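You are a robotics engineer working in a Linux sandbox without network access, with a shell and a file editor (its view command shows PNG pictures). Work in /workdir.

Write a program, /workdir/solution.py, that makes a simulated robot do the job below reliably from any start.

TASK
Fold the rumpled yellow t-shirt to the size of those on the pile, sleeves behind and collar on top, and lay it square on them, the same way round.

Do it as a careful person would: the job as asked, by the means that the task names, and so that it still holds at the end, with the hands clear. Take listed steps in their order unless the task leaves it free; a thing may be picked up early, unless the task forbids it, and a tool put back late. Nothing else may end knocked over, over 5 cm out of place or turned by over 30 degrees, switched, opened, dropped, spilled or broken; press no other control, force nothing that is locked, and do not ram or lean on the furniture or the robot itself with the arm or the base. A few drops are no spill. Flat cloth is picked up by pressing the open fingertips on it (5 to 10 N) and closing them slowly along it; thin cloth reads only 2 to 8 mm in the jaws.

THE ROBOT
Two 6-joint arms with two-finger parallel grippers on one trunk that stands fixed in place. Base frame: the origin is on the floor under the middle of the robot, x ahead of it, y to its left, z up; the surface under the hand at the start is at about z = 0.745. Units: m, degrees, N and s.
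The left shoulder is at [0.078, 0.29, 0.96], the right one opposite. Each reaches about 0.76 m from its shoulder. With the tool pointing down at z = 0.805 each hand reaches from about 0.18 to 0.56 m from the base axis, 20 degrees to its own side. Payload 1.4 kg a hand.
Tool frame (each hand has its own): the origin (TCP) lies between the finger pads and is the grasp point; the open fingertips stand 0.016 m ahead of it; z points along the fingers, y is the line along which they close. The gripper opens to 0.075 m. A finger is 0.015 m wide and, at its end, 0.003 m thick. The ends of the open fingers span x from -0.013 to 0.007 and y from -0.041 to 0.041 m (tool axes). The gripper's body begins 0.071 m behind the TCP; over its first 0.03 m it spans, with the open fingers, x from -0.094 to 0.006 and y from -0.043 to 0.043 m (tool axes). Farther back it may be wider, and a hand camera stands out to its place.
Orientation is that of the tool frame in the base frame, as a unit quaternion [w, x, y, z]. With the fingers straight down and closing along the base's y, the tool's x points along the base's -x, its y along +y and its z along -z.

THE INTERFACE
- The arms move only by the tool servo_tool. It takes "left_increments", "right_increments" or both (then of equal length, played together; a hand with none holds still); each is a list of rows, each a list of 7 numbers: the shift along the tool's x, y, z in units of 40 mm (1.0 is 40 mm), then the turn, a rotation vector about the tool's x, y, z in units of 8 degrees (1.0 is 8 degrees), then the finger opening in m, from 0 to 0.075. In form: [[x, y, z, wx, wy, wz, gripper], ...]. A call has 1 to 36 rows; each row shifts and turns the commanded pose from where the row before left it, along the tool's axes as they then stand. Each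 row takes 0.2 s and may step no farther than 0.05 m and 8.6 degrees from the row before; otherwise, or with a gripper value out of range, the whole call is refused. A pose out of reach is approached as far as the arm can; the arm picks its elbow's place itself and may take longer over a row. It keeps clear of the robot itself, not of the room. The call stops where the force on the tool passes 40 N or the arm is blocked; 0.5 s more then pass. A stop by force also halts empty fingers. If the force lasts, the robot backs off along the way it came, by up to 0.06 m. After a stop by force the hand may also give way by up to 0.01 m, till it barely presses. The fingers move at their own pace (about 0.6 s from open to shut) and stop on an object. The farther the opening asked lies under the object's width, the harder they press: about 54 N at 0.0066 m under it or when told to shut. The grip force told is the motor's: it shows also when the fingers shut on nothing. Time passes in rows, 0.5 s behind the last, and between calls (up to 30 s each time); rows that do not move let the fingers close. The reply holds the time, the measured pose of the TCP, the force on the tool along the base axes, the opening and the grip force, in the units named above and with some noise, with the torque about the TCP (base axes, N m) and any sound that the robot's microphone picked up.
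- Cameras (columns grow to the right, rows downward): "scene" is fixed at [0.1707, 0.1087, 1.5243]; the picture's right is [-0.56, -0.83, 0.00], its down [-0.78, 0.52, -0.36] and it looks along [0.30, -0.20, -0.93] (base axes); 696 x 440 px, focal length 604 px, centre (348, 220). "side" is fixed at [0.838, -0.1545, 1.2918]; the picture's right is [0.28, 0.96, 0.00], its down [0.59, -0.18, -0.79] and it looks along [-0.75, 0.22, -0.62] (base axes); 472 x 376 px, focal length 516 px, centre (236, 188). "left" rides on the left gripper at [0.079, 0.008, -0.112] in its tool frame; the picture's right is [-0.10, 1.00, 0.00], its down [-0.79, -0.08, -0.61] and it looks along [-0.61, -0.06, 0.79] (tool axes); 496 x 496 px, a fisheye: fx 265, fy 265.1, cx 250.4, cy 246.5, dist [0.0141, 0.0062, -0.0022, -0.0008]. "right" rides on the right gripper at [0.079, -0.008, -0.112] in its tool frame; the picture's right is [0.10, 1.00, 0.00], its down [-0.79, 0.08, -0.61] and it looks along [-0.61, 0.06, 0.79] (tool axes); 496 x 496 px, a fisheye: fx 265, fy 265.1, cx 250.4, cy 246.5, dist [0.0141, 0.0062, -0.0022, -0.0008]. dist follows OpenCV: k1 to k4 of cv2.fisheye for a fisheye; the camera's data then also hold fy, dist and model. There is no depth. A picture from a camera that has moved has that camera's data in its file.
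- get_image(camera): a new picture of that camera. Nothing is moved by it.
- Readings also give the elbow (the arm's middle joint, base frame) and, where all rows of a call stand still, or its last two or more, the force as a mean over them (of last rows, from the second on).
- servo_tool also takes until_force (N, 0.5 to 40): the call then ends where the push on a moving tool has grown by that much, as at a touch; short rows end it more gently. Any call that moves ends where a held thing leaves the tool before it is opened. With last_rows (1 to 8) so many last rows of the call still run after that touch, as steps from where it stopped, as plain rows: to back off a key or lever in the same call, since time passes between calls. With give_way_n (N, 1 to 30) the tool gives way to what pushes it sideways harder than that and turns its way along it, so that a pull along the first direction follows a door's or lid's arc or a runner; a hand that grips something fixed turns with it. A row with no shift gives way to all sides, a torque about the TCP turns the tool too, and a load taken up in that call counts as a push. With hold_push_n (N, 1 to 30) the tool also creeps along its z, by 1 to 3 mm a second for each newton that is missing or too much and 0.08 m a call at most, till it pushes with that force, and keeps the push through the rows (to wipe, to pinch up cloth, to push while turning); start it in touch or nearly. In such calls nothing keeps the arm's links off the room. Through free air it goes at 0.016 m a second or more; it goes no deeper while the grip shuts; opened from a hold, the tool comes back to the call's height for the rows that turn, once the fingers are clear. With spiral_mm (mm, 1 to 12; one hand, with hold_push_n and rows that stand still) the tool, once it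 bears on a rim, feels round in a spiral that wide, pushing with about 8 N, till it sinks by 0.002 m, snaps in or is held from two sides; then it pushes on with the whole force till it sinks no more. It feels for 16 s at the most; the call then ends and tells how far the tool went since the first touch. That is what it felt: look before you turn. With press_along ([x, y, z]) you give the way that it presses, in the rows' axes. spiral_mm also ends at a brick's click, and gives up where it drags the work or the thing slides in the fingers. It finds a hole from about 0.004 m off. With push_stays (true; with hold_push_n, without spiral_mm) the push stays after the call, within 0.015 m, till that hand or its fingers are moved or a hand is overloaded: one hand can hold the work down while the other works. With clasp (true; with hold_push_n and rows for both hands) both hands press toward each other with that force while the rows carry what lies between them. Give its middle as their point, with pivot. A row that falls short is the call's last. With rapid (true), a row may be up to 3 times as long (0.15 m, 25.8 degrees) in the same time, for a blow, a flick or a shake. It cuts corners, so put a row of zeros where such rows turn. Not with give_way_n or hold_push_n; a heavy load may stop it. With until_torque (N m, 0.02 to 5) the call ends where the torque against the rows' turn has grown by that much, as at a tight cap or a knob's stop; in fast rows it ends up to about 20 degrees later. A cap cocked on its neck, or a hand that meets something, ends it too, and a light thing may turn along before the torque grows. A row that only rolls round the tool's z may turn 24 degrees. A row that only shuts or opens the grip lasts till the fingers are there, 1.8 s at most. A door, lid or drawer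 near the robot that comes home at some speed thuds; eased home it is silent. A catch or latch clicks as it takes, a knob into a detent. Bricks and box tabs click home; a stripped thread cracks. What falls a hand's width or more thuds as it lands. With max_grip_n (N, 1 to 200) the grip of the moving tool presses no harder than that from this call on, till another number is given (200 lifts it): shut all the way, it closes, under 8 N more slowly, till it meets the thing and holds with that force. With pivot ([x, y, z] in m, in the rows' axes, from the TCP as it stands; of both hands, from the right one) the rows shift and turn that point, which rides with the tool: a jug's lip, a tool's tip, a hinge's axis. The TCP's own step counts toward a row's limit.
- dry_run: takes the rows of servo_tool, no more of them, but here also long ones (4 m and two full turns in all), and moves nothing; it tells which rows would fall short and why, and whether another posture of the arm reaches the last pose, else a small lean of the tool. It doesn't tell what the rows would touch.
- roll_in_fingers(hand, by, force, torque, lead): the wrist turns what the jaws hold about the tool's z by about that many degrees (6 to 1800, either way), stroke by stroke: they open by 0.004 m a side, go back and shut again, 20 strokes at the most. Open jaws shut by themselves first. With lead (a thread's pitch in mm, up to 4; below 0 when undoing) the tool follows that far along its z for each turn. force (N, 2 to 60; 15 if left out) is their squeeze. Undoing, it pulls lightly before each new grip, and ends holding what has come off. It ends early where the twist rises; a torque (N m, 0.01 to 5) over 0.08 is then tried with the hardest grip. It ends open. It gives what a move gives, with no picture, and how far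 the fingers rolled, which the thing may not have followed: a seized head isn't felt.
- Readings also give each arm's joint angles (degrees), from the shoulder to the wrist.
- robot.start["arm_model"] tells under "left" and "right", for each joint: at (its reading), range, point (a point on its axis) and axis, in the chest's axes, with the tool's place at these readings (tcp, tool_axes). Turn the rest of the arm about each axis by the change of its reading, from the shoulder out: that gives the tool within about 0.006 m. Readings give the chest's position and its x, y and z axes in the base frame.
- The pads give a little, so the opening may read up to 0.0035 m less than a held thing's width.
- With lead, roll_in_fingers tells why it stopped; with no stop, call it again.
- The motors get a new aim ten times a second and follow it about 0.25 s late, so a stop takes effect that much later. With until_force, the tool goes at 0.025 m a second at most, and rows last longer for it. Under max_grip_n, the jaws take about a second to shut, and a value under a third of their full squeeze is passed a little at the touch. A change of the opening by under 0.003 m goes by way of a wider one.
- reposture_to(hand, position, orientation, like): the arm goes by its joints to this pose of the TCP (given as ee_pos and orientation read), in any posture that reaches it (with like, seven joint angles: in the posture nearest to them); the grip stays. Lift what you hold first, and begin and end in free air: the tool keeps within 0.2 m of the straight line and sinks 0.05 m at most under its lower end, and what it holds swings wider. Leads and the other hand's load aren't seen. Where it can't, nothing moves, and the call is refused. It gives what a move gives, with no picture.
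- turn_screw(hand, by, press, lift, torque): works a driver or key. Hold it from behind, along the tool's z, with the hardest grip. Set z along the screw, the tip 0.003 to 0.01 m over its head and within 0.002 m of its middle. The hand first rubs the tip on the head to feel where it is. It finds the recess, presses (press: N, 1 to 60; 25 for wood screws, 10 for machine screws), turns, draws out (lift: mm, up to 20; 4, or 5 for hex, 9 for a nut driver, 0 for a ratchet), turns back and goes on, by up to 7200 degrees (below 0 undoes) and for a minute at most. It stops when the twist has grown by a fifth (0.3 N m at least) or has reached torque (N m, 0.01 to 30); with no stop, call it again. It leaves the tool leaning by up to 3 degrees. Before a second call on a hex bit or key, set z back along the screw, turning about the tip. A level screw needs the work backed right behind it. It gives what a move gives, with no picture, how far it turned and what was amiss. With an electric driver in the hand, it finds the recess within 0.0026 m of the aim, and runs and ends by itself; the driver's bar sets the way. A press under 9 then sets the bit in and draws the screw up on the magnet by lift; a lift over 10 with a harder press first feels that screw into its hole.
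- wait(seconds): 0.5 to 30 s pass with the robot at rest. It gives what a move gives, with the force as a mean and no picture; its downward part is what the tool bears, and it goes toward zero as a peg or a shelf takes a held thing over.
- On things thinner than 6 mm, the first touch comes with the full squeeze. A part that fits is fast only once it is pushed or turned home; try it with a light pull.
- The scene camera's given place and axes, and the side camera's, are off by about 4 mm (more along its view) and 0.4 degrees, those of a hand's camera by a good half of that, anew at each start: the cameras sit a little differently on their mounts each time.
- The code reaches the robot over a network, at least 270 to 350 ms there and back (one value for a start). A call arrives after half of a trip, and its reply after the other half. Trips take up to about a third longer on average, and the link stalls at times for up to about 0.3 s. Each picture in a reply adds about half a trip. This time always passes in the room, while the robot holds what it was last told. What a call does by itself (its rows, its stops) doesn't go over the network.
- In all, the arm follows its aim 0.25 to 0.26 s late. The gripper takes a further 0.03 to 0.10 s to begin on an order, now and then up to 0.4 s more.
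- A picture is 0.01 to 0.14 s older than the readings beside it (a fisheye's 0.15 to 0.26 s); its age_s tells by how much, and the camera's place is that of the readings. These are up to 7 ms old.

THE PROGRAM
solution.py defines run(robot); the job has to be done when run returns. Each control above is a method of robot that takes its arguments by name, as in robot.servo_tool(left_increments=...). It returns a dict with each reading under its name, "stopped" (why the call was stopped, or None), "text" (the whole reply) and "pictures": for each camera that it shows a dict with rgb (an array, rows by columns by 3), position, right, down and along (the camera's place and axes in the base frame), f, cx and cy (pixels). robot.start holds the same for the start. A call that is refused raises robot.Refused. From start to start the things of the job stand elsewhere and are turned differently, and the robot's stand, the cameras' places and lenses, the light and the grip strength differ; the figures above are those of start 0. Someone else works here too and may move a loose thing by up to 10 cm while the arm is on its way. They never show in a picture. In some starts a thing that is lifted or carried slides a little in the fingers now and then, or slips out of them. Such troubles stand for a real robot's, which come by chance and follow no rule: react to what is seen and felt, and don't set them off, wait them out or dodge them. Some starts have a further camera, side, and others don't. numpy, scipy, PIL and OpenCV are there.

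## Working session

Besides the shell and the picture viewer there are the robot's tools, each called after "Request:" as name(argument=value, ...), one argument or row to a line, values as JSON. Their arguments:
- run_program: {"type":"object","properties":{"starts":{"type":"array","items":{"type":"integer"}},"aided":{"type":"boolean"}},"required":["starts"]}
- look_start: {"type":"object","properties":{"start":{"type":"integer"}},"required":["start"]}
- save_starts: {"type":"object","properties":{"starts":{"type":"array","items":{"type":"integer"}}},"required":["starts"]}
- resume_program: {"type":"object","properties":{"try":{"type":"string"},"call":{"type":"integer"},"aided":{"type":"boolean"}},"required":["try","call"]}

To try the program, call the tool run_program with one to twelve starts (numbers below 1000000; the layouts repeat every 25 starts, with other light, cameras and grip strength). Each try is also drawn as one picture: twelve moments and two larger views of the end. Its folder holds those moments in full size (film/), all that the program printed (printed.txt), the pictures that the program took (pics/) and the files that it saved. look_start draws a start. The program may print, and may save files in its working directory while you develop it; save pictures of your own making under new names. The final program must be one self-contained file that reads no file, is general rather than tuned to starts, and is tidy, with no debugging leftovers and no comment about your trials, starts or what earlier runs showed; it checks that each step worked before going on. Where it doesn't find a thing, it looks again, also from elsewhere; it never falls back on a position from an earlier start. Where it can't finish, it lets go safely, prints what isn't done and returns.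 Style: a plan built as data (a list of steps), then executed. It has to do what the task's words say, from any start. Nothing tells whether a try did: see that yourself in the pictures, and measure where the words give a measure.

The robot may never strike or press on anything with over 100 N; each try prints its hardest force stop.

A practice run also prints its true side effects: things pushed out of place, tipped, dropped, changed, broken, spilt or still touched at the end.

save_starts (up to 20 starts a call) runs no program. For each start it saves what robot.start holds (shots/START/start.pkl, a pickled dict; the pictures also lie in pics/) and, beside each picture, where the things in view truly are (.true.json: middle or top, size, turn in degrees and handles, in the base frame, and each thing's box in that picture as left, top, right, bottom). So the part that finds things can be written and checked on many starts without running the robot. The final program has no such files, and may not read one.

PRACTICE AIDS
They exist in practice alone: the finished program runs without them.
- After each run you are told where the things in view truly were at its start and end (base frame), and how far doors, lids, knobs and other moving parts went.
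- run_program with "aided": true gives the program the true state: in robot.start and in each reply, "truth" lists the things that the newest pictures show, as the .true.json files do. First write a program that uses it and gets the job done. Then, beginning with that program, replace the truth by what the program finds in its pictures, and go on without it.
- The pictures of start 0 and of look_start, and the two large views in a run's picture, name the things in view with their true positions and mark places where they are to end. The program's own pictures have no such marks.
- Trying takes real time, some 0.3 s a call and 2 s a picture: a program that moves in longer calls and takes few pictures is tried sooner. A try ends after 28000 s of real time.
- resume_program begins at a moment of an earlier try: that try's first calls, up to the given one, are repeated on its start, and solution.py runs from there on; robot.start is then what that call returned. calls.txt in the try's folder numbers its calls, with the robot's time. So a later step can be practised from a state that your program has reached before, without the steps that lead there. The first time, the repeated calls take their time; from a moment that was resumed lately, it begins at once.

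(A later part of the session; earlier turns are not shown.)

```bash
cd /workdir; sed -n 420,560p dev/job.py; cat dev/dbg.py; cat dev/surv.py
```

```text
        share, self.frame = fit_outline(self.mask, outline, [self.frame.head])
        log('   refit', round(share, 3), self.frame)  #dbg
        if share < least:
            raise Trouble(failure)

    def fold_in(self, hand, down, to, height, z, sweep):
        """Fold this hand's edge of the shirt over toward the middle."""
        f, arm, inward = self.frame, self.arms[hand], SIDE[hand] * self.frame.left
        self.pinch({hand: Grip(Edge(rim(self.mask, f.place(0.0, down), -inward), inward), (f.head + 180,))})
        axes = best_tool(arm, to + 0.03 * inward, (f.head + 180,))
        self.move(*fold_legs(self.arms, {hand: (axes, to)}, height, z, sweep), Leg({hand: LOOK[hand]}, FAST))

    def fold_hem_corners(self):
        f = self.frame
        for h, s in SIDE.items():
            down = f.measure(rim(self.mask, f.place(-s * 0.125, 0.3), -f.up))[1] - 0.025
            self.fold_in(h, down, f.place(-s * 0.048, down + 0.006), 0.033, TABLE + 0.012, 0.035)
        self.refit(TAPERED, TABLE + 0.005, 0.84, "the hem's corners did not stay folded in")

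    def fold_sleeves(self):
        f = self.frame
        side, down = f.measure(cells_of(self.mask))
        for h, s in SIDE.items():
            cuff = down[-s * side > np.max(-s * side) - 0.006].mean()
            self.fold_in(h, cuff + 0.03, f.place(s * 0.012, 0.13), 0.08, TABLE + 0.017 - 0.003 * s, 0.05)
        self.refit(folded_outline(PILE_SIZE[0], LENGTH), TABLE + 0.010, 0.84, "the sleeves did not stay folded in")

    def fold_in_half(self):
        f, grips = self.frame, {}
        for h, s in SIDE.items():
            corner = tip_near(self.mask, f.place(-s * 0.088, LENGTH), unit(f.up + s * f.left))
            if not corner:
                raise Trouble("a corner of the hem is not where it should be")
            grips[h] = Grip(corner, (f.head + 180 - s * 45,), 25, 0.05, 0.06)
        self.pinch(grips)
        dbg.peek(self, 'grip', HANDS)  #dbg
        half = np.linalg.norm(fingertips(self.arms["left"]) - fingertips(self.arms["right"])) / 2 + 0.002
        log('   half', half)  #dbg
        ends = {h: (tool(f.head + 180 - s * 100, 32), f.place(-s * half, 0.048)) for h, s in SIDE.items()}
        self.move(*fold_legs(self.arms, ends, 0.13, TABLE + 0.022, 0.028))
        self.refit(FOLDED, TABLE + 0.012, 0.74, "the shirt did not stay folded in half")
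        dbg.peek(self, 'package', ('side',))  #dbg

    def stack(self):
        """Lift the folded shirt by its collar end, and turn it over onto the pile."""
        if ST.get('variant') == 'A': return self.stack_a()  #dbg
        f, half = self.frame, 0.07
        length = f.measure(rim(self.mask, f.place(0.0, 0.1), -f.up))[1]
        self.pinch({h: Grip(Edge(rim(self.mask, f.place(-s * half, 0.1), f.up), -f.up), (f.head + 180 - s * 90,), 24, 0.05, 0.064, 6)
                    for h, s in SIDE.items()})
        dbg.peek(self, 'grip', HANDS)  #dbg
        turned = Frame(f.place(0.0, length), wrap(f.head + 180))
        half += 0.002

        def over(frame, down, z):
            return carrying(self.arms, frame, down, z, half)

        self.carry(Leg(over(turned, length - 0.06, 0.86)), Leg(over(turned, 0.06, 0.96)), Leg(over(turned, 0.06, 1.06)))
        dbg.peek(self, 'hang', ('side', 'left'))  #dbg
        g = self.pile
        self.carry(Leg(over(g, 0.17, 1.06)), Leg(over(g, 0.235, 1.04), 0.02), Leg({}, rows=2))
        dbg.peek(self, 'above', ('scene', 'left', 'right'))  #dbg
        end = over(g, 0.035, PILE_TOP + 0.018)
        self.move(Leg(over(g, 0.235, PILE_TOP + 0.19), 0.02), Leg(over(g, 0.08, PILE_TOP + 0.055), 0.025), Leg(end, 0.02),
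                  *release_legs({h: (end[h].r, g.place(s * half, 0.035), g.up) for h, s in SIDE.items()}, PILE_TOP + 0.02, 0.025, 0.05))

    def stack_a(self):  #dbg
        f, half = self.frame, 0.072  #dbg
        self.pinch({h: Grip(Edge(rim(self.mask, f.place(-s * half, 0.1), -f.up), f.up), (f.head + 180 - s * 90,), 24, 0.04, 0.06) for h, s in SIDE.items()})  #dbg
        turned = Frame(f.place(0.0, 0.224), wrap(f.head + 180)); g = self.pile  #dbg
        over = lambda frame, down, z: carrying(self.arms, frame, down, z, half + 0.002)  #dbg
        self.carry(Leg(over(turned, 0.05, 0.86)), Leg(over(turned, 0.14, 0.97)), Leg(over(turned, 0.14, 1.06)))  #dbg
        dbg.peek(self, 'hang', ('side', 'left'))  #dbg
        self.carry(Leg(over(g, 0.07, 1.06)), Leg(over(g, -0.005, 1.03), 0.02), Leg({}, rows=2))  #dbg
        dbg.peek(self, 'above', ('scene', 'left', 'right'))  #dbg
        end = over(g, 0.2, PILE_TOP + 0.018)  #dbg
        self.move(Leg(over(g, -0.005, PILE_TOP + 0.2), 0.02), Leg(over(g, 0.155, PILE_TOP + 0.06), 0.025), Leg(end, 0.02),  #dbg
                  *release_legs({h: (end[h].r, g.place(s * half, 0.2), -g.up) for h, s in SIDE.items()}, PILE_TOP + 0.02, 0.02, 0.05))  #dbg

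    def check(self):
        """Measure the shirt against the pile."""
        views = self.look_at_pile(PILE_TOP + 0.012)
        mask = shirt_mask(views)
        save('end', dbg.draw(views, mask, self.pile.place(*FOLDED.T))); save('end_right', views[0].picture['rgb']); dbg.truth()  #dbg
        self.move(Leg(PARK, FAST))
        dbg.peek(self, 'end', ('scene', 'side'))  #dbg
        side, down = self.pile.measure(cells_of(mask))
        log('END', np.percentile(side, [0.3, 99.7]).round(3), np.percentile(down, [0.3, 99.7]).round(3), overlap(mask, fill(self.pile.place(*FOLDED.T))))  #dbg


@dataclass
class Step:
    """One step of the plan, and the step to go back to if it goes wrong."""
    what: str
    do: object
    fall_back: object = None


PLAN = [
    Step("calibrate the arms", Job.calibrate),
    Step("find the pile", Job.find_pile),
    Step("lay the shirt out flat, face down", Job.lay_out),
    Step("fold the hem's corners in", Job.fold_hem_corners, Job.lay_out),
    Step("fold the sleeves in", Job.fold_sleeves, Job.lay_out),
    Step("fold the hem up to the collar", Job.fold_in_half, Job.lay_out),
    Step("look at the pile again", Job.find_pile),
    Step("turn the shirt over onto the pile", Job.stack, Job.lay_out),
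    Step("check the result", Job.check, Job.lay_out),
]


def run(robot, job=None, index=0):
    job = job or Job(robot)
    while index < len(PLAN):
        step = PLAN[index]
        log('STEP', step.what, job.body.time)  #dbg
        try:
            if job.body.time > TIME_LIMIT + 200:
                raise Unfinished("the time is up")
            step.do(job)
            index += 1
        except (Trouble, robot.Refused) as trouble:
            print(f"Could not {step.what}: {trouble}. Trying again.")
            log('TROUBLE', trouble)  #dbg
            job.let_go()
            if step.fall_back and ST.get('once'): return  #dbg
            if step.fall_back:
                index = [other.do for other in PLAN].index(step.fall_back)
        except Unfinished as reason:
            job.let_go()
            print(f"Stopped, as {reason}. Not done: " + "; ".join(other.what for other in PLAN[index:]) + ".")
            return
    print("The shirt lies folded on the pile.")
import time,pickle,os,re
import numpy as np,cv2
T0=time.time(); ST={'t':0,'n':0,'truth':None,'calls':0,'on':os.getcwd().startswith('/workdir/runs')}
def log(*a):
    if ST['on']:
        with open('log.txt','a') as f: print(*a,file=f)
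    elif ST.get('verbose',True): print(*a)
def start_number():
    m=re.search(r'start(\d+)',os.getcwd()); return int(m.group(1)) if m else 0
def save(name,rgb):
    ST['n']+=1
    if ST['on']: cv2.imwrite(f'd{ST["n"]:03d}_{name}.jpg',np.ascontiguousarray(rgb[...,::-1]),[1,92])
    log('saved',ST['n'],name)
def keep(body,reply,plan=None,picture=None,camera=None):
    ST['calls']+=1
    for t in reply.get('truth',[]) or []:
        if 'yellow' in t['name']: ST['truth']=t
        if 'red' in t['name']: ST['pile']=t
    if plan is not None:
        s=f"#{ST['calls']} [{time.time()-T0:.0f}s cpu{time.process_time():.1f} t={reply['time_s']}] n={len(plan)}"
        for h in plan[-1]:
            a=body.arms[h]; p=a.pose()[0]
            s+=f" | {h[0]} {p.round(3).tolist()} e{((p-a.aim()[0])*1000).round().astype(int).tolist()} F{a.force.round().astype(int).tolist()} w{a.width*1000:.1f}"
        log(s)
        ex=[x for x in reply['text'].split('\n') if not x.startswith(('left_','right_','time_s','chest','left joints','right joints','stops so far'))]
        if ex: log('   TXT',ex)
    else:
        if ST['on']: pickle.dump(dict(camera=camera,picture=picture,truth=ST['truth'],angles={h:a.angles for h,a in body.arms.items()},errors={h:a.errors for h,a in body.arms.items()},width={h:a.width for h,a in body.arms.items()}),open(f"p{ST['calls']:03d}.pkl",'wb'))
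        log(f"#{ST['calls']} pic {camera}")
def truth():
    t=ST['truth']
    if t: log('   truth',t['own_corners'],'neck',t['neck'],'open',t['lies_open'],'top',t['top_z'])
    return t

def restore(body_cls,robot,src,call):
    b=body_cls.__new__(body_cls); b.robot=robot
    b.arms,ST['truth'],ST['pile']=pickle.load(open(f'/workdir/runs/{src}/s{call:03d}.pkl','rb')); ST['calls']=call
    return b

def draw(views, mask=None, marks=()):
    from core import SHAPE,morph,to_cell
    num = np.zeros(SHAPE+(3,), np.float32); den = np.zeros(SHAPE, np.float32)+1e-9
    for v in views:
        w = ((0.001/np.maximum(v.blur, 0.001))**4*v.inside*np.where(morph(v.yellow|v.wood|v.red, cv2.MORPH_CLOSE, 0.016), 1, 1e-4)).astype(np.float32)
        num += w[..., None]*v.rgb; den += w
    im = (num/den[..., None]).astype(np.uint8)
    if mask is not None:
        cv2.drawContours(im, cv2.findContours(morph(mask,cv2.MORPH_DILATE,0.002).astype(np.uint8), cv2.RETR_EXTERNAL, cv2.CHAIN_APPROX_NONE)[0], -1, (0, 255, 255), 1)
    t = ST['truth']
    if t:
        for i, c in enumerate(t['own_corners']+[t['neck']]):
            cv2.circle(im, tuple(int(v) for v in to_cell(c)), 2, [(255,0,0),(255,0,0),(0,0,255),(0,0,255),(255,0,255)][i], -1)
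    for m in marks: cv2.drawMarker(im, tuple(int(v) for v in to_cell(m)), (0,255,0), cv2.MARKER_CROSS, 9)
    return im
def peek(job,name,cams=('side',)):
    for cam in cams:
        if cam in job.body.robot.start['pictures'] or cam!='side': save(name+'_'+cam, job.body.picture(cam)['rgb'])
    truth()
def state(job):
    """everything needed to go on from this call"""
    if ST['on']:
        d={k:v for k,v in vars(job).items() if k not in('body','arms','move','views')}
        d['arms']={h:vars(a) for h,a in job.arms.items()}; d['time']=job.body.time; d['pics']=[(v.picture,v.z) for v in job.views or []]
        d['frame']=job.frame and (job.frame.top,job.frame.head); d['pile']=job.pile and (job.pile.top,job.pile.head)
        pickle.dump((d,ST['truth'],ST.get('pile')),open(f"j{ST['calls']:03d}.pkl",'wb')); log('STATE',ST['calls'])
def revive(job_cls,robot,src,call):
    import core,shirt
    d,ST['truth'],ST['pile']=pickle.load(open(f'/workdir/runs/{src}/j{call:03d}.pkl','rb')); ST['calls']=call
    b=core.Body.__new__(core.Body); b.robot=robot; b.adrift=set(); b.time=d.pop('time'); b.arms={}
    for h,v in d.pop('arms').items():
        b.arms[h]=core.Arm.__new__(core.Arm); vars(b.arms[h]).update(v)
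    j=job_cls.__new__(job_cls); j.views=[core.View(*p) for p in d.pop('pics')]; vars(j).update(d)
    j.frame=j.frame and shirt.Frame(*j.frame); j.pile=j.pile and shirt.Frame(*j.pile)
    j.body=b; j.arms=b.arms; j.move=b.move
    return j
"""surv.py run starts... : one row of surveys per start"""
import sys,glob,cv2,numpy as np,os
run=sys.argv[1]; sel=os.environ.get('SEL','*'); last=int(os.environ.get('LAST',99)); sc=float(os.environ.get('SC',1.0))
dirs=[f'/workdir/runs/{run}_start{s}' for s in sys.argv[2:]] or sorted(glob.glob(f'/workdir/runs/{run}_*'))
box=eval(os.environ.get('BOX','(70,370,40,410)'))
rows=[]
for d in dirs:
    ims=[]
    for f in sorted(glob.glob(d+f'/d{sel}.jpg'))[-last:]:
        im=cv2.imread(f)
        if im.shape[:2]==(380,570): im=im[box[0]:box[1],box[2]:box[3]]
        else: im=cv2.resize(im,(box[3]-box[2],box[1]-box[0]),interpolation=cv2.INTER_AREA)
        im=cv2.resize(im,None,fx=sc,fy=sc,interpolation=cv2.INTER_AREA if sc<1 else cv2.INTER_CUBIC)
        lab=d.split('start')[-1]+' '+os.path.basename(f)[1:-4]
        cv2.putText(im,lab,(3,14),0,0.45,(0,0,0),3); cv2.putText(im,lab,(3,14),0,0.45,(0,255,0),1)
        ims.append(im)
    if ims: rows.append(ims)
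cols=int(os.environ.get('COLS',0))
if cols:
    flat=[i for r in rows for i in r]; rows=[flat[i:i+cols] for i in range(0,len(flat),cols)]
n=max(map(len,rows))
cv2.imwrite('/workdir/pics/v.jpg',np.vstack([np.hstack(r+[np.zeros_like(r[0])]*(n-len(r))) for r in rows]),[1,90])
```

```bash
cd /workdir; for s in 25 26; do echo "=== $s"; grep -E "MOVE\?|fit |flat|TROUBLE|TXT|pile|reposture|string" runs/019_start$s/log.txt | cut -c1-260 | head -90; done
```

```text
=== 25
STEP find the pile 18.8
   pile fits [(np.float64(0.655), 58), (np.float64(0.834), 164), (np.float64(0.654), -121), (np.float64(0.839), -16)]
pile 0.8386877775192261 Frame(top=array([ 0.47160896, -0.30811126]), head=np.float64(-16.334438231290505)) {'name': 'folded red t-shirt', 'centre': [0.363, -0.279, 0.776], 'size': [0.189, 0.229, 0.021], 'yaw': -106.0, 'tilt': 0, 'foot_top_z': [0.766, 0.787]}
saved 1 pile
STEP lay the shirt out flat, face down 28.4
MOVE? string {'left': [0.316, 0.248]}
MOVE? string {'left': [0.54, 0.312]}
   string 0.407
MOVE? string {'left': [0.536, 0.064]}
   string 0.38
MOVE? string {'left': [0.414, 0.046]}
   string 0.347
MOVE? string {'left': [0.342, 0.078]}
   string 0.403
MOVE? string {'left': [0.466, 0.032]}
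   string 0.468
MOVE? diagonal {'left': [0.334, 0.406], 'right': [0.332, -0.062]}
   fit 0.94 0.102 Lie(frame=Frame(top=array([0.4951679 , 0.03076183]), head=np.float64(-35.25956282214639)), way=np.float64(128.7200129689728), offset=np.float64(0.07389323533506084)) {('hem', 1): [0.243, 0.401], ('cuff', 1): [0.541, 0.295], ('cuff', -1): [0.2
MOVE? side {'left': [0.243, 0.401], 'right': [0.541, 0.295]}
MOVE? cuffs {'left': [0.541, 0.295], 'right': [0.253, -0.09]}
   flat 0.762 0.111 Frame(top=array([0.15982037, 0.13727573]), head=np.float64(179.56422050893275)) -0.236 0.246 0
   fit 0.96 0.111 Lie(frame=Frame(top=array([0.15340858, 0.13805937]), head=np.float64(179.1549918617776)), way=np.float64(269.82122321029317), offset=np.float64(0.08353517991827647)) {('hem', 1): [0.579, -0.021], ('hem', -1): [0.578, 0.288], ('cuff', 1): [0.2
MOVE? toward {'left': [0.578, 0.288], 'right': [0.579, -0.021]}
   TXT ["stopped in row 21 (right hand): the arm was blocked (arm near the robot's body); the commanded pose is now the measured one"]
TROUBLE stopped in row 21 (right hand): the arm was blocked (arm near the robot's body); the commanded pose is now the measured one
#92 reposture left [0. 0. 0.]
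#93 reposture right [0. 0. 0.]
STEP lay the shirt out flat, face down 265.0
   flat 0.975 0.144 Frame(top=array([0.66376626, 0.14484651]), head=np.float64(2.8308319439159106)) -0.246 0.239 0
   fit 0.98 0.144 Lie(frame=Frame(top=array([0.66496024, 0.14788157]), head=np.float64(3.439574561645003)), way=np.float64(175.3305873207553), offset=np.float64(0.23173133590638906)) {('hem', 1): [0.239, 0.267], ('hem', -1): [0.251, -0.031], ('cuff', 1): [0.53
MOVE? aside {'right': [0.25, -0.03], 'left': [0.24, 0.268]}
   TXT ["right hand out of reach, approached as far as the arm can: row 9 (row 9: the arm would meet the robot's body; short by 0.013 m and 0.0 degrees)", "stopped in row 9 (right hand): the arm was blocked (arm near the robot's body); the commanded pose is no
TROUBLE stopped in row 9 (right hand): the arm was blocked (arm near the robot's body); the commanded pose is now the measured one
#102 reposture left [ 0.  0. -0.]
#103 reposture right [ 1. -1. -0.]
STEP lay the shirt out flat, face down 278.7
   flat 0.977 0.144 Frame(top=array([0.66393071, 0.14368661]), head=np.float64(2.681329601908004)) -0.245 0.24 0
   fit 0.98 0.144 Lie(frame=Frame(top=array([0.66456529, 0.14317173]), head=np.float64(2.8018529471719376)), way=np.float64(44.846168569789285), offset=np.float64(0.24702866895036896)) {('hem', -1): [0.25, -0.031], ('cuff', 1): [0.536, 0.377], ('cuff', -1): [0
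MOVE? side {'left': [0.25, -0.031], 'right': [0.56, -0.106]}
   flat 0.841 0.124 Frame(top=array([ 0.52828192, -0.05917001]), head=np.float64(-69.90292713010041)) -0.244 0.24 0
   fit 0.9 0.124 Lie(frame=Frame(top=array([ 0.52517938, -0.05364681]), head=np.float64(-72.10631012742692)), way=np.float64(48.37216519522485), offset=np.float64(0.16527937406132848)) {('hem', -1): [0.252, 0.275], ('cuff', 1): [0.709, 0.144], ('cuff', -1): [0
MOVE? cuffs {'left': [0.709, 0.144], 'right': [0.256, -0.025]}
   TXT ['stopped in row 12 (left hand): the force on the tool passed its limit at 40 N (the readings are from after the stop); the commanded pose is now the measured one']
TROUBLE stopped in row 12 (left hand): the force on the tool passed its limit at 40 N (the readings are from after the stop); the commanded pose is now the measured one
#120 reposture left [-0.  0. -1.]
#121 reposture right [ 0.  0. -0.]
STEP lay the shirt out flat, face down 323.2
   flat 0.841 0.123 Frame(top=array([ 0.52503734, -0.0592241 ]), head=np.float64(-70.85140303504312)) -0.244 0.238 0
   fit 0.9 0.123 Lie(frame=Frame(top=array([ 0.5287067, -0.0512555]), head=np.float64(-70.8865255328435)), way=np.float64(56.862059736057525), offset=np.float64(0.17335566396182847)) {('hem', -1): [0.252, 0.275], ('cuff', 1): [0.706, 0.144], ('cuff', -1): [0.2
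MOVE? cuffs {'left': [0.706, 0.144], 'right': [0.254, -0.024]}
   flat 0.745 0.111 Frame(top=array([0.17890072, 0.13456267]), head=np.float64(179.73299693357774)) -0.238 0.228 0
=== 26
STEP find the pile 19.6
   pile fits [(np.float64(0.822), 18), (np.float64(0.634), 121), (np.float64(0.817), -162), (np.float64(0.634), -57)]
pile 0.8220765590667725 Frame(top=array([ 0.5101917 , -0.23990534]), head=np.float64(18.331358682144128)) {'name': 'folded red t-shirt', 'centre': [0.408, -0.277, 0.776], 'size': [0.189, 0.229, 0.021], 'yaw': -73.0, 'tilt': 0, 'foot_top_z': [0.766, 0.787]}
saved 1 pile
STEP lay the shirt out flat, face down 29.4
MOVE? string {'left': [0.508, 0.14]}
TROUBLE a pinch came up empty
STEP lay the shirt out flat, face down 45.2
MOVE? string {'left': [0.508, 0.14]}
TROUBLE a pinch came up empty
STEP lay the shirt out flat, face down 59.4
MOVE? string {'left': [0.508, 0.14]}
TROUBLE a pinch came up empty
STEP lay the shirt out flat, face down 74.2
MOVE? string {'left': [0.508, 0.14]}
TROUBLE a pinch came up empty
STEP lay the shirt out flat, face down 89.0
MOVE? string {'left': [0.508, 0.14]}
   TXT ['stopped in row 13 (left hand): the force on the tool passed its limit at 40 N (the readings are from after the stop); the commanded pose is now the measured one']
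TROUBLE stopped in row 13 (left hand): the force on the tool passed its limit at 40 N (the readings are from after the stop); the commanded pose is now the measured one
#58 reposture left [-1.  1. -1.]
STEP lay the shirt out flat, face down 103.3
MOVE? string {'left': [0.508, 0.14]}
TROUBLE a pinch came up empty
STEP lay the shirt out flat, face down 117.4
MOVE? string {'left': [0.508, 0.14]}
TROUBLE a pinch came up empty
STEP lay the shirt out flat, face down 132.2
MOVE? string {'left': [0.508, 0.14]}
TROUBLE a pinch came up empty
STEP lay the shirt out flat, face down 146.9
MOVE? string {'left': [0.508, 0.14]}
TROUBLE a pinch came up empty
STEP lay the shirt out flat, face down 161.8
MOVE? string {'left': [0.508, 0.14]}
   TXT ['stopped in row 16 (left hand): the force on the tool passed its limit at 40 N (the readings are from after the stop); the commanded pose is now the measured one']
TROUBLE stopped in row 16 (left hand): the force on the tool passed its limit at 40 N (the readings are from after the stop); the commanded pose is now the measured one
#99 reposture left [ 1. -1.  1.]
STEP lay the shirt out flat, face down 177.0
MOVE? string {'left': [0.508, 0.14]}
TROUBLE a pinch came up empty
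STEP lay the shirt out flat, face down 191.7
MOVE? string {'left': [0.508, 0.14]}
TROUBLE a pinch came up empty
STEP lay the shirt out flat, face down 205.8
MOVE? string {'left': [0.508, 0.14]}
TROUBLE a pinch came up empty
STEP lay the shirt out flat, face down 219.8
MOVE? string {'left': [0.508, 0.14]}
TROUBLE a pinch came up empty
STEP lay the shirt out flat, face down 233.9
MOVE? string {'left': [0.508, 0.14]}
TROUBLE a pinch came up empty
STEP lay the shirt out flat, face down 248.8
MOVE? string {'left': [0.508, 0.14]}
TROUBLE a pinch came up empty
STEP lay the shirt out flat, face down 264.1
MOVE? string {'left': [0.508, 0.14]}
TROUBLE a pinch came up empty
STEP lay the shirt out flat, face down 278.7
MOVE? string {'left': [0.508, 0.14]}
TROUBLE a pinch came up empty
STEP lay the shirt out flat, face down 293.3
MOVE? string {'left': [0.508, 0.14]}
TROUBLE a pinch came up empty
STEP lay the shirt out flat, face down 307.4
MOVE? string {'left': [0.508, 0.14]}
TROUBLE a pinch came up empty
STEP lay the shirt out flat, face down 322.1
MOVE? string {'left': [0.508, 0.14]}
TROUBLE a pinch came up empty
STEP lay the shirt out flat, face down 336.2
```

```bash
cd /workdir; for s in 27 30 31 32; do echo "=== $s"; grep -E "MOVE\?|fit |flat |TROUBLE|TXT|pile fits|string" runs/019_start$s/log.txt | grep -v STEP | sed -e 's/np.float64//g' | cut -c1-200 | head -60; done
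```

```text
=== 27
   pile fits [((0.679), 74), ((0.87), 179), ((0.672), -75), ((0.876), -1)]
MOVE? string {'left': [0.308, 0.25]}
MOVE? string {'left': [0.44, 0.076]}
   string 0.33
MOVE? string {'left': [0.424, 0.118]}
   string 0.456
MOVE? diagonal {'left': [0.328, 0.398], 'right': [0.46, -0.038]}
   TXT ['stopped in row 18 (left hand): the force on the tool passed its limit at 40 N (the readings are from after the stop); the commanded pose is now the measured one']
TROUBLE stopped in row 18 (left hand): the force on the tool passed its limit at 40 N (the readings are from after the stop); the commanded pose is now the measured one
MOVE? string {'left': [0.326, 0.402]}
MOVE? string {'left': [0.42, -0.036]}
   string 0.468
MOVE? diagonal {'left': [0.332, 0.414], 'right': [0.508, -0.02]}
   flat 0.786 0.116 Frame(top=array([0.15839364, 0.12856766]), head=(-177.8760919655357)) -0.248 0.241 26
   fit 0.95 0.116 Lie(frame=Frame(top=array([0.15626301, 0.13014035]), head=(-178.0771508421131)), way=(270.18449902743873), offset=(0.1029322273284157)) {('hem', 1): [0.587, -0.015], ('hem', -1): [0.
MOVE? aside {'right': [0.587, -0.015], 'left': [0.57, 0.292]}
MOVE? away {'left': [0.289, -0.075], 'right': [0.573, -0.041]}
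   flat 0.742 0.11 Frame(top=array([0.27575498, 0.19765328]), head=(159.25157186433364)) -0.159 0.192 4
   fit 0.89 0.11 Lie(frame=Frame(top=array([0.24109249, 0.0995467 ]), head=(169.21446641333023)), way=(347.97376611649696), offset=(0.07827096438797737)) {('hem', 1): [0.64, -0.093], ('hem', -1): [0.6
MOVE? toward {'left': [0.695, 0.172], 'right': [0.631, -0.102]}
   flat 0.866 0.131 Frame(top=array([0.68190965, 0.12792733]), head=(-0.2580587734926496)) -0.178 0.214 23
   fit 0.95 0.131 Lie(frame=Frame(top=array([0.68631946, 0.10360608]), head=(-0.46874083947199097)), way=(179.8374369216328), offset=(0.13305980978108478)) {('hem', 1): [0.254, 0.272], ('hem', -1): [0
MOVE? away {'left': [0.254, 0.272], 'right': [0.255, -0.023]}
   flat 0.856 0.132 Frame(top=array([0.24405203, 0.15208525]), head=(170.95325597309113)) -0.236 0.163 0
   fit 0.95 0.132 Lie(frame=Frame(top=array([0.24408127, 0.14464297]), head=(169.89078560362884)), way=(-3.2593197468202177), offset=(0.1287196840161951)) {('hem', 1): [0.647, -0.048], ('hem', -1): [0
MOVE? toward {'left': [0.695, 0.217], 'right': [0.636, -0.057]}
   flat 0.927 0.143 Frame(top=array([0.65476792, 0.14055908]), head=(2.8159834351649806)) -0.218 0.189 25
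   fit 0.96 0.143 Lie(frame=Frame(top=array([0.65410428, 0.14256361]), head=(3.5766336898570614)), way=(360.22576700914453), offset=(0.1817443062019315)) {('hem', 1): [0.223, 0.28], ('hem', -1): [0.23
MOVE? away {'left': [0.223, 0.28], 'right': [0.235, -0.037]}
   flat 0.931 0.138 Frame(top=array([0.26147022, 0.15677966]), head=(168.73867080183413)) -0.195 0.22 1
MOVE? string {'left': [0.72, 0.23]}
=== 30
   pile fits [((0.647), 75), ((0.827), 180), ((0.642), -76), ((0.831), 0)]
MOVE? string {'left': [0.346, 0.204]}
MOVE? string {'left': [0.532, 0.278]}
   string 0.451
MOVE? string {'left': [0.454, -0.008]}
   string 0.486
MOVE? diagonal {'left': [0.3, 0.404], 'right': [0.568, -0.002]}
   fit 0.97 0.102 Lie(frame=Frame(top=array([0.45126727, 0.23213862]), head=(39.08987316260385)), way=(44.86439297810965), offset=(0.0717188102010459)) {('hem', -1): [0.213, -0.165], ('cuff', -1): [0.
MOVE? side {'left': [0.506, -0.032], 'right': [0.213, -0.165]}
   TXT ["stopped in row 8 (right hand): the arm was blocked (arm near the robot's body); the commanded pose is now the measured one"]
TROUBLE stopped in row 8 (right hand): the arm was blocked (arm near the robot's body); the commanded pose is now the measured one
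   fit 0.97 0.102 Lie(frame=Frame(top=array([0.45344406, 0.23055895]), head=(38.32781863836817)), way=(45.903931382827736), offset=(0.0715679838307115)) {('hem', -1): [0.212, -0.163], ('cuff', -1): [0
MOVE? side {'left': [0.507, -0.032], 'right': [0.212, -0.163]}
   TXT ["right hand out of reach, approached as far as the arm can: row 7 (row 7: the arm would meet the robot's body; short by 0.007 m and 0.0 degrees)", "stopped in row 8 (right hand): the arm was b
TROUBLE stopped in row 8 (right hand): the arm was blocked (arm near the robot's body); the commanded pose is now the measured one
   fit 0.97 0.102 Lie(frame=Frame(top=array([0.45143287, 0.23262866]), head=(39.15299724086529)), way=(45.18049650043943), offset=(0.07014786448343932)) {('hem', -1): [0.212, -0.165], ('cuff', -1): [0
MOVE? side {'left': [0.506, -0.032], 'right': [0.212, -0.165]}
   TXT ["stopped in row 8 (right hand): the arm was blocked (arm near the robot's body); the commanded pose is now the measured one"]
TROUBLE stopped in row 8 (right hand): the arm was blocked (arm near the robot's body); the commanded pose is now the measured one
   fit 0.96 0.102 Lie(frame=Frame(top=array([0.44762782, 0.23254235]), head=(39.910176975505806)), way=(44.33684884815335), offset=(0.06896797426494791)) {('hem', -1): [0.212, -0.165], ('cuff', -1): [
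MOVE? side {'left': [0.506, -0.032], 'right': [0.212, -0.165]}
   TXT ["stopped in row 8 (right hand): the arm was blocked (arm near the robot's body); the commanded pose is now the measured one"]
TROUBLE stopped in row 8 (right hand): the arm was blocked (arm near the robot's body); the commanded pose is now the measured one
MOVE? string {'left': [0.21, -0.164]}
MOVE? string {'left': [0.2, -0.132]}
MOVE? string {'left': [0.28, 0.354]}
MOVE? string {'left': [0.386, -0.034]}
   string 0.475
MOVE? diagonal {'left': [0.302, 0.398], 'right': [0.516, -0.026]}
   fit 0.94 0.11 Lie(frame=Frame(top=array([0.49166559, 0.27783054]), head=(43.22168317686874)), way=(49.080184995443396), offset=(0.08925418344314195)) {('hem', -1): [0.271, -0.127], ('cuff', 1): [0.
MOVE? side {'left': [0.576, 0.019], 'right': [0.271, -0.127]}
   flat 0.901 0.131 Frame(top=array([0.50616979, 0.3302496 ]), head=(71.11911863237003)) -0.217 0.238 0
   fit 0.91 0.131 Lie(frame=Frame(top=array([0.51420669, 0.33707364]), head=(71.44320139468928)), way=(242.6137619065438), offset=(0.18145724531880159)) {('hem', 1): [0.247, -0.016], ('hem', -1): [0.5
MOVE? toward {'left': [0.522, -0.103], 'right': [0.247, -0.016]}
   flat 0.822 0.119 Frame(top=array([0.63769159, 0.1600293 ]), head=(-0.14728394562811786)) -0.206 0.21 25
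   fit 0.9 0.119 Lie(frame=Frame(top=array([0.63382811, 0.16256523]), head=(0.36743947794022347)), way=(90.99243043731977), offset=(0.1813930972218338)) {('cuff', 1): [0.54, 0.369], ('cuff', -1): [0.5
MOVE? cuffs {'left': [0.54, 0.369], 'right': [0.516, -0.044]}
   flat 0.792 0.118 Frame(top=array([0.16797838, 0.12646121]), head=(174.95423306328678)) -0.216 0.231 0
=== 31
   pile fits [((0.861), 6), ((0.668), 81), ((0.855), -174), ((0.666), -99)]
MOVE? string {'left': [0.28, 0.208]}
MOVE? string {'left': [0.518, 0.226]}
   string 0.429
MOVE? string {'left': [0.396, -0.004]}
   string 0.434
MOVE? diagonal {'left': [0.332, 0.394], 'right': [0.416, -0.032]}
MOVE? string {'left': [0.264, 0.356]}
MOVE? string {'left': [0.362, -0.068]}
   string 0.466
MOVE? diagonal {'left': [0.342, 0.412], 'right': [0.478, -0.034]}
   flat 0.802 0.12 Frame(top=array([0.17232929, 0.12563971]), head=(-178.39958552330336)) -0.248 0.242 0
   fit 0.96 0.12 Lie(frame=Frame(top=array([0.16591567, 0.12736401]), head=(-178.80213696368867)), way=(271.65083089749396), offset=(0.1038057156017988)) {('hem', 1): [0.602, -0.014], ('hem', -1): [0.
MOVE? toward {'left': [0.59, 0.294], 'right': [0.602, -0.014]}
   flat 0.92 0.146 Frame(top=array([0.67106282, 0.12247478]), head=(0.023539608423448044)) -0.204 0.248 26
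   fit 0.94 0.146 Lie(frame=Frame(top=array([0.67042134, 0.12238647]), head=(-0.3996499736595638)), way=(179.92500561693882), offset=(0.20335870929476416)) {('hem', 1): [0.249, 0.279], ('hem', -1): [0
MOVE? away {'left': [0.249, 0.279], 'right': [0.238, -0.032]}
   TXT ["right hand out of reach, approached as far as the arm can: row 9 (row 9: the arm would meet the robot's body; short by 0.009 m and 0.0 degrees)", "stopped in row 9 (right hand): the arm was b
TROUBLE stopped in row 9 (right hand): the arm was blocked (arm near the robot's body); the commanded pose is now the measured one
   flat 0.922 0.146 Frame(top=array([0.67027736, 0.12295208]), head=(0.07836566519267762)) -0.205 0.247 26
   fit 0.94 0.146 Lie(frame=Frame(top=array([0.67054304, 0.12523522]), head=(0.10072053905338407)), way=(181.84960529780972), offset=(0.2042539417376515)) {('hem', 1): [0.248, 0.281], ('hem', -1): [0.
MOVE? away {'left': [0.248, 0.281], 'right': [0.24, -0.032]}
   TXT ["stopped in row 9 (right hand): the arm was blocked (arm near the robot's body); the commanded pose is now the measured one"]
TROUBLE stopped in row 9 (right hand): the arm was blocked (arm near the robot's body); the commanded pose is now the measured one
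   flat 0.918 0.145 Frame(top=array([0.67084   , 0.12278998]), head=(0.15607635762091832)) -0.205 0.245 25
   fit 0.94 0.145 Lie(frame=Frame(top=array([0.66570266, 0.1148106 ]), head=(-1.525894320013407)), way=(177.5207628001258), offset=(0.1896411182297154)) {('hem', 1): [0.25, 0.281], ('hem', -1): [0.24,
MOVE? away {'left': [0.25, 0.281], 'right': [0.24, -0.034]}
   TXT ["stopped in row 9 (right hand): the arm was blocked (arm near the robot's body); the commanded pose is now the measured one"]
TROUBLE stopped in row 9 (right hand): the arm was blocked (arm near the robot's body); the commanded pose is now the measured one
   flat 0.921 0.146 Frame(top=array([0.67018717, 0.12335625]), head=(0.1565050993196735)) -0.203 0.247 26
   fit 0.94 0.146 Lie(frame=Frame(top=array([0.67019703, 0.12375107]), head=(-0.09911450827178214)), way=(182.1731396933921), offset=(0.20346392250247708)) {('hem', 1): [0.249, 0.282], ('hem', -1): [0
MOVE? away {'left': [0.249, 0.282], 'right': [0.24, -0.035]}
   TXT ["right hand out of reach, approached as far as the arm can: row 9 (row 9: the arm would meet the robot's body; short by 0.003 m and 0.0 degrees)", "stopped in row 9 (right hand): the arm was b
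TROUBLE stopped in row 9 (right hand): the arm was blocked (arm near the robot's body); the commanded pose is now the measured one
   flat 0.919 0.145 Frame(top=array([0.66984669, 0.12105305]), head=(-0.052874721910285416)) -0.203 0.245 26
MOVE? string {'left': [0.582, 0.364]}
MOVE? string {'left': [0.55, -0.02]}
=== 32
   pile fits [((0.673), 61), ((0.86), 167), ((0.672), -119), ((0.866), -13)]
MOVE? string {'left': [0.384, 0.028]}
TROUBLE a pinch came up empty
MOVE? string {'left': [0.382, 0.026]}
MOVE? string {'left': [0.5, 0.02]}
   string 0.454
MOVE? string {'left': [0.498, -0.004]}
   string 0.445
MOVE? diagonal {'left': [0.33, 0.39], 'right': [0.378, -0.052]}
   fit 0.84 0.071 Lie(frame=Frame(top=array([0.34908963, 0.34444997]), head=(51.57879293858272)), way=(43.85802495895227), offset=(0.0048553074983988444)) {('hem', 1): [0.462, 0.154], ('hem', -1): [0.
MOVE? toward {'left': [0.463, 0.151], 'right': [0.278, -0.067]}
   fit 0.88 0.076 Lie(frame=Frame(top=array([0.48972475, 0.35198368]), head=(81.07495065078012)), way=(136.98995673046187), offset=(0.021684765002398916)) {('hem', 1): [0.249, -0.023], ('cuff', 1): [0
MOVE? side {'left': [0.242, 0.258], 'right': [0.249, -0.023]}
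   fit 0.88 0.076 Lie(frame=Frame(top=array([0.52954454, 0.30237275]), head=(75.34251343755173)), way=(135.4587805934055), offset=(0.015388517946512581)) {('hem', 1): [0.252, -0.029], ('hem', -1): [0.
MOVE? aside {'right': [0.252, -0.03], 'left': [0.279, 0.275]}
MOVE? away {'left': [0.286, -0.024], 'right': [0.587, -0.039]}
   TXT ["left hand out of reach, approached as far as the arm can: row 21 (row 21: the arm can't take that pose from this posture; short by 0.01 m and 2.0 degrees)"]
TROUBLE a pose was out of reach
MOVE? string {'left': [0.418, 0.284]}
MOVE? string {'left': [0.414, 0.018]}
   string 0.45
MOVE? string {'left': [0.452, -0.03]}
   string 0.457
MOVE? diagonal {'left': [0.34, 0.402], 'right': [0.428, -0.046]}
   fit 0.92 0.1 Lie(frame=Frame(top=array([0.45723745, 0.00171971]), head=(-38.76363175540564)), way=(128.27565898109378), offset=(0.06506829375324992)) {('hem', 1): [0.251, 0.372], ('cuff', 1): [0.52
MOVE? side {'left': [0.251, 0.372], 'right': [0.525, 0.273]}
MOVE? cuffs {'left': [0.525, 0.273], 'right': [0.216, -0.131]}
   TXT ['stopped in row 16 (right hand): the held thing left the tool; the commanded pose is now the measured one']
TROUBLE stopped in row 16 (right hand): the held thing left the tool; the commanded pose is now the measured one
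```

```bash
cd /workdir; SEL='*survey' SC=0.62 COLS=7 python3 dev/surv.py 019 25 27
```

```text
(no output)
```

View /workdir/pics/v.jpg

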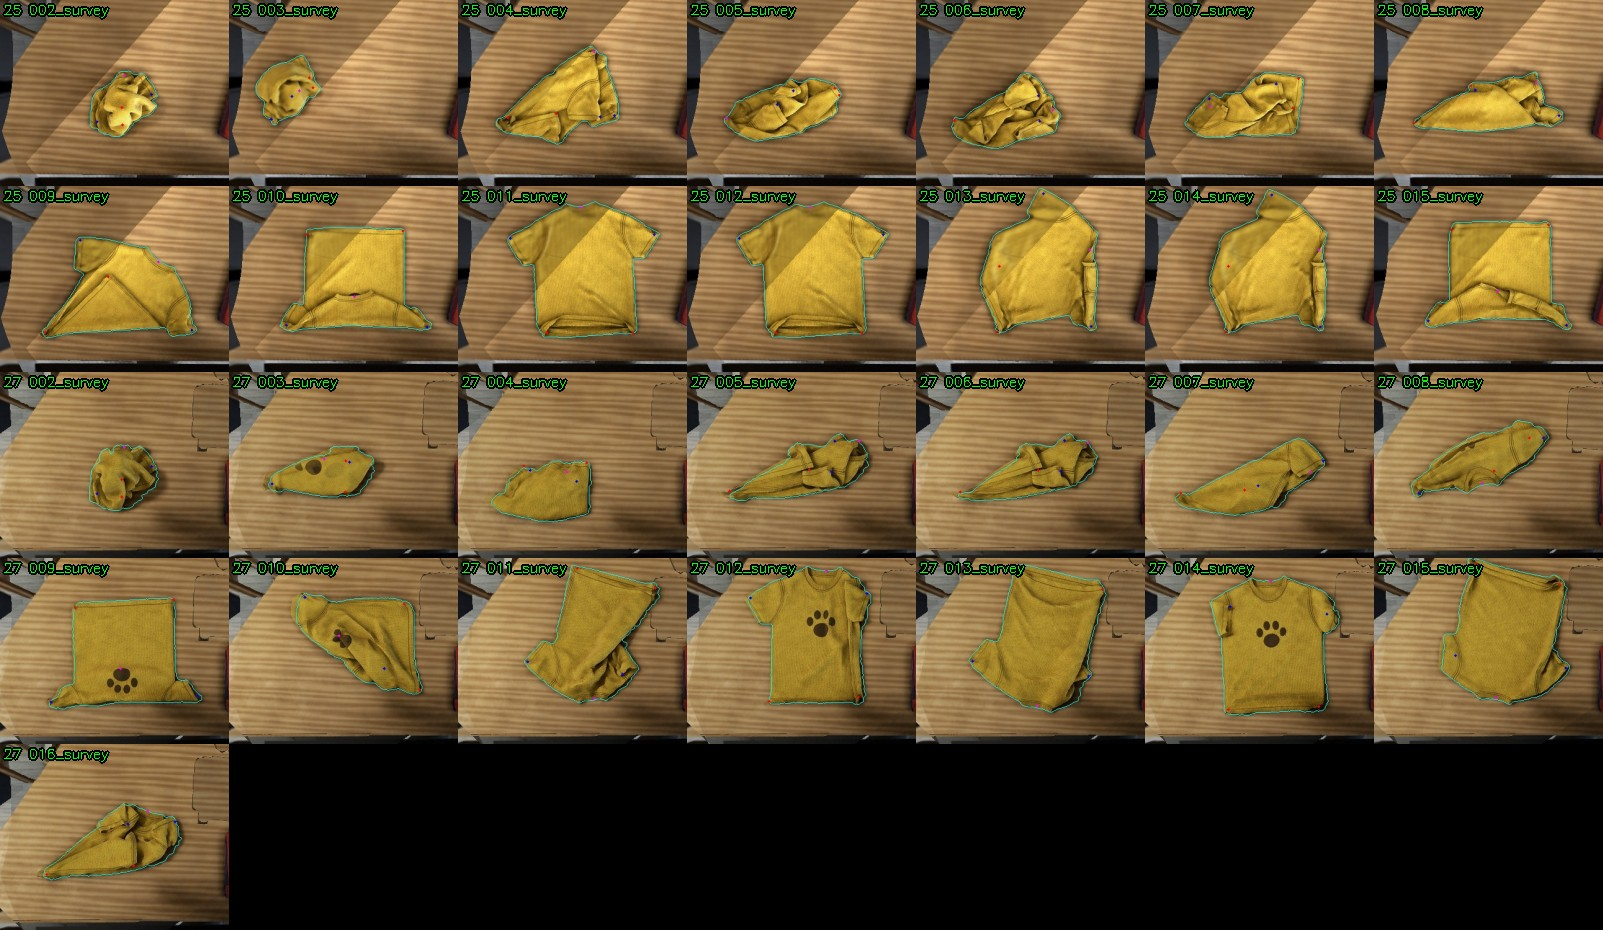

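```bash
cd /workdir; SEL='*survey' SC=0.62 COLS=7 python3 dev/surv.py 019 30 31 32
```

```text
(no output)
```

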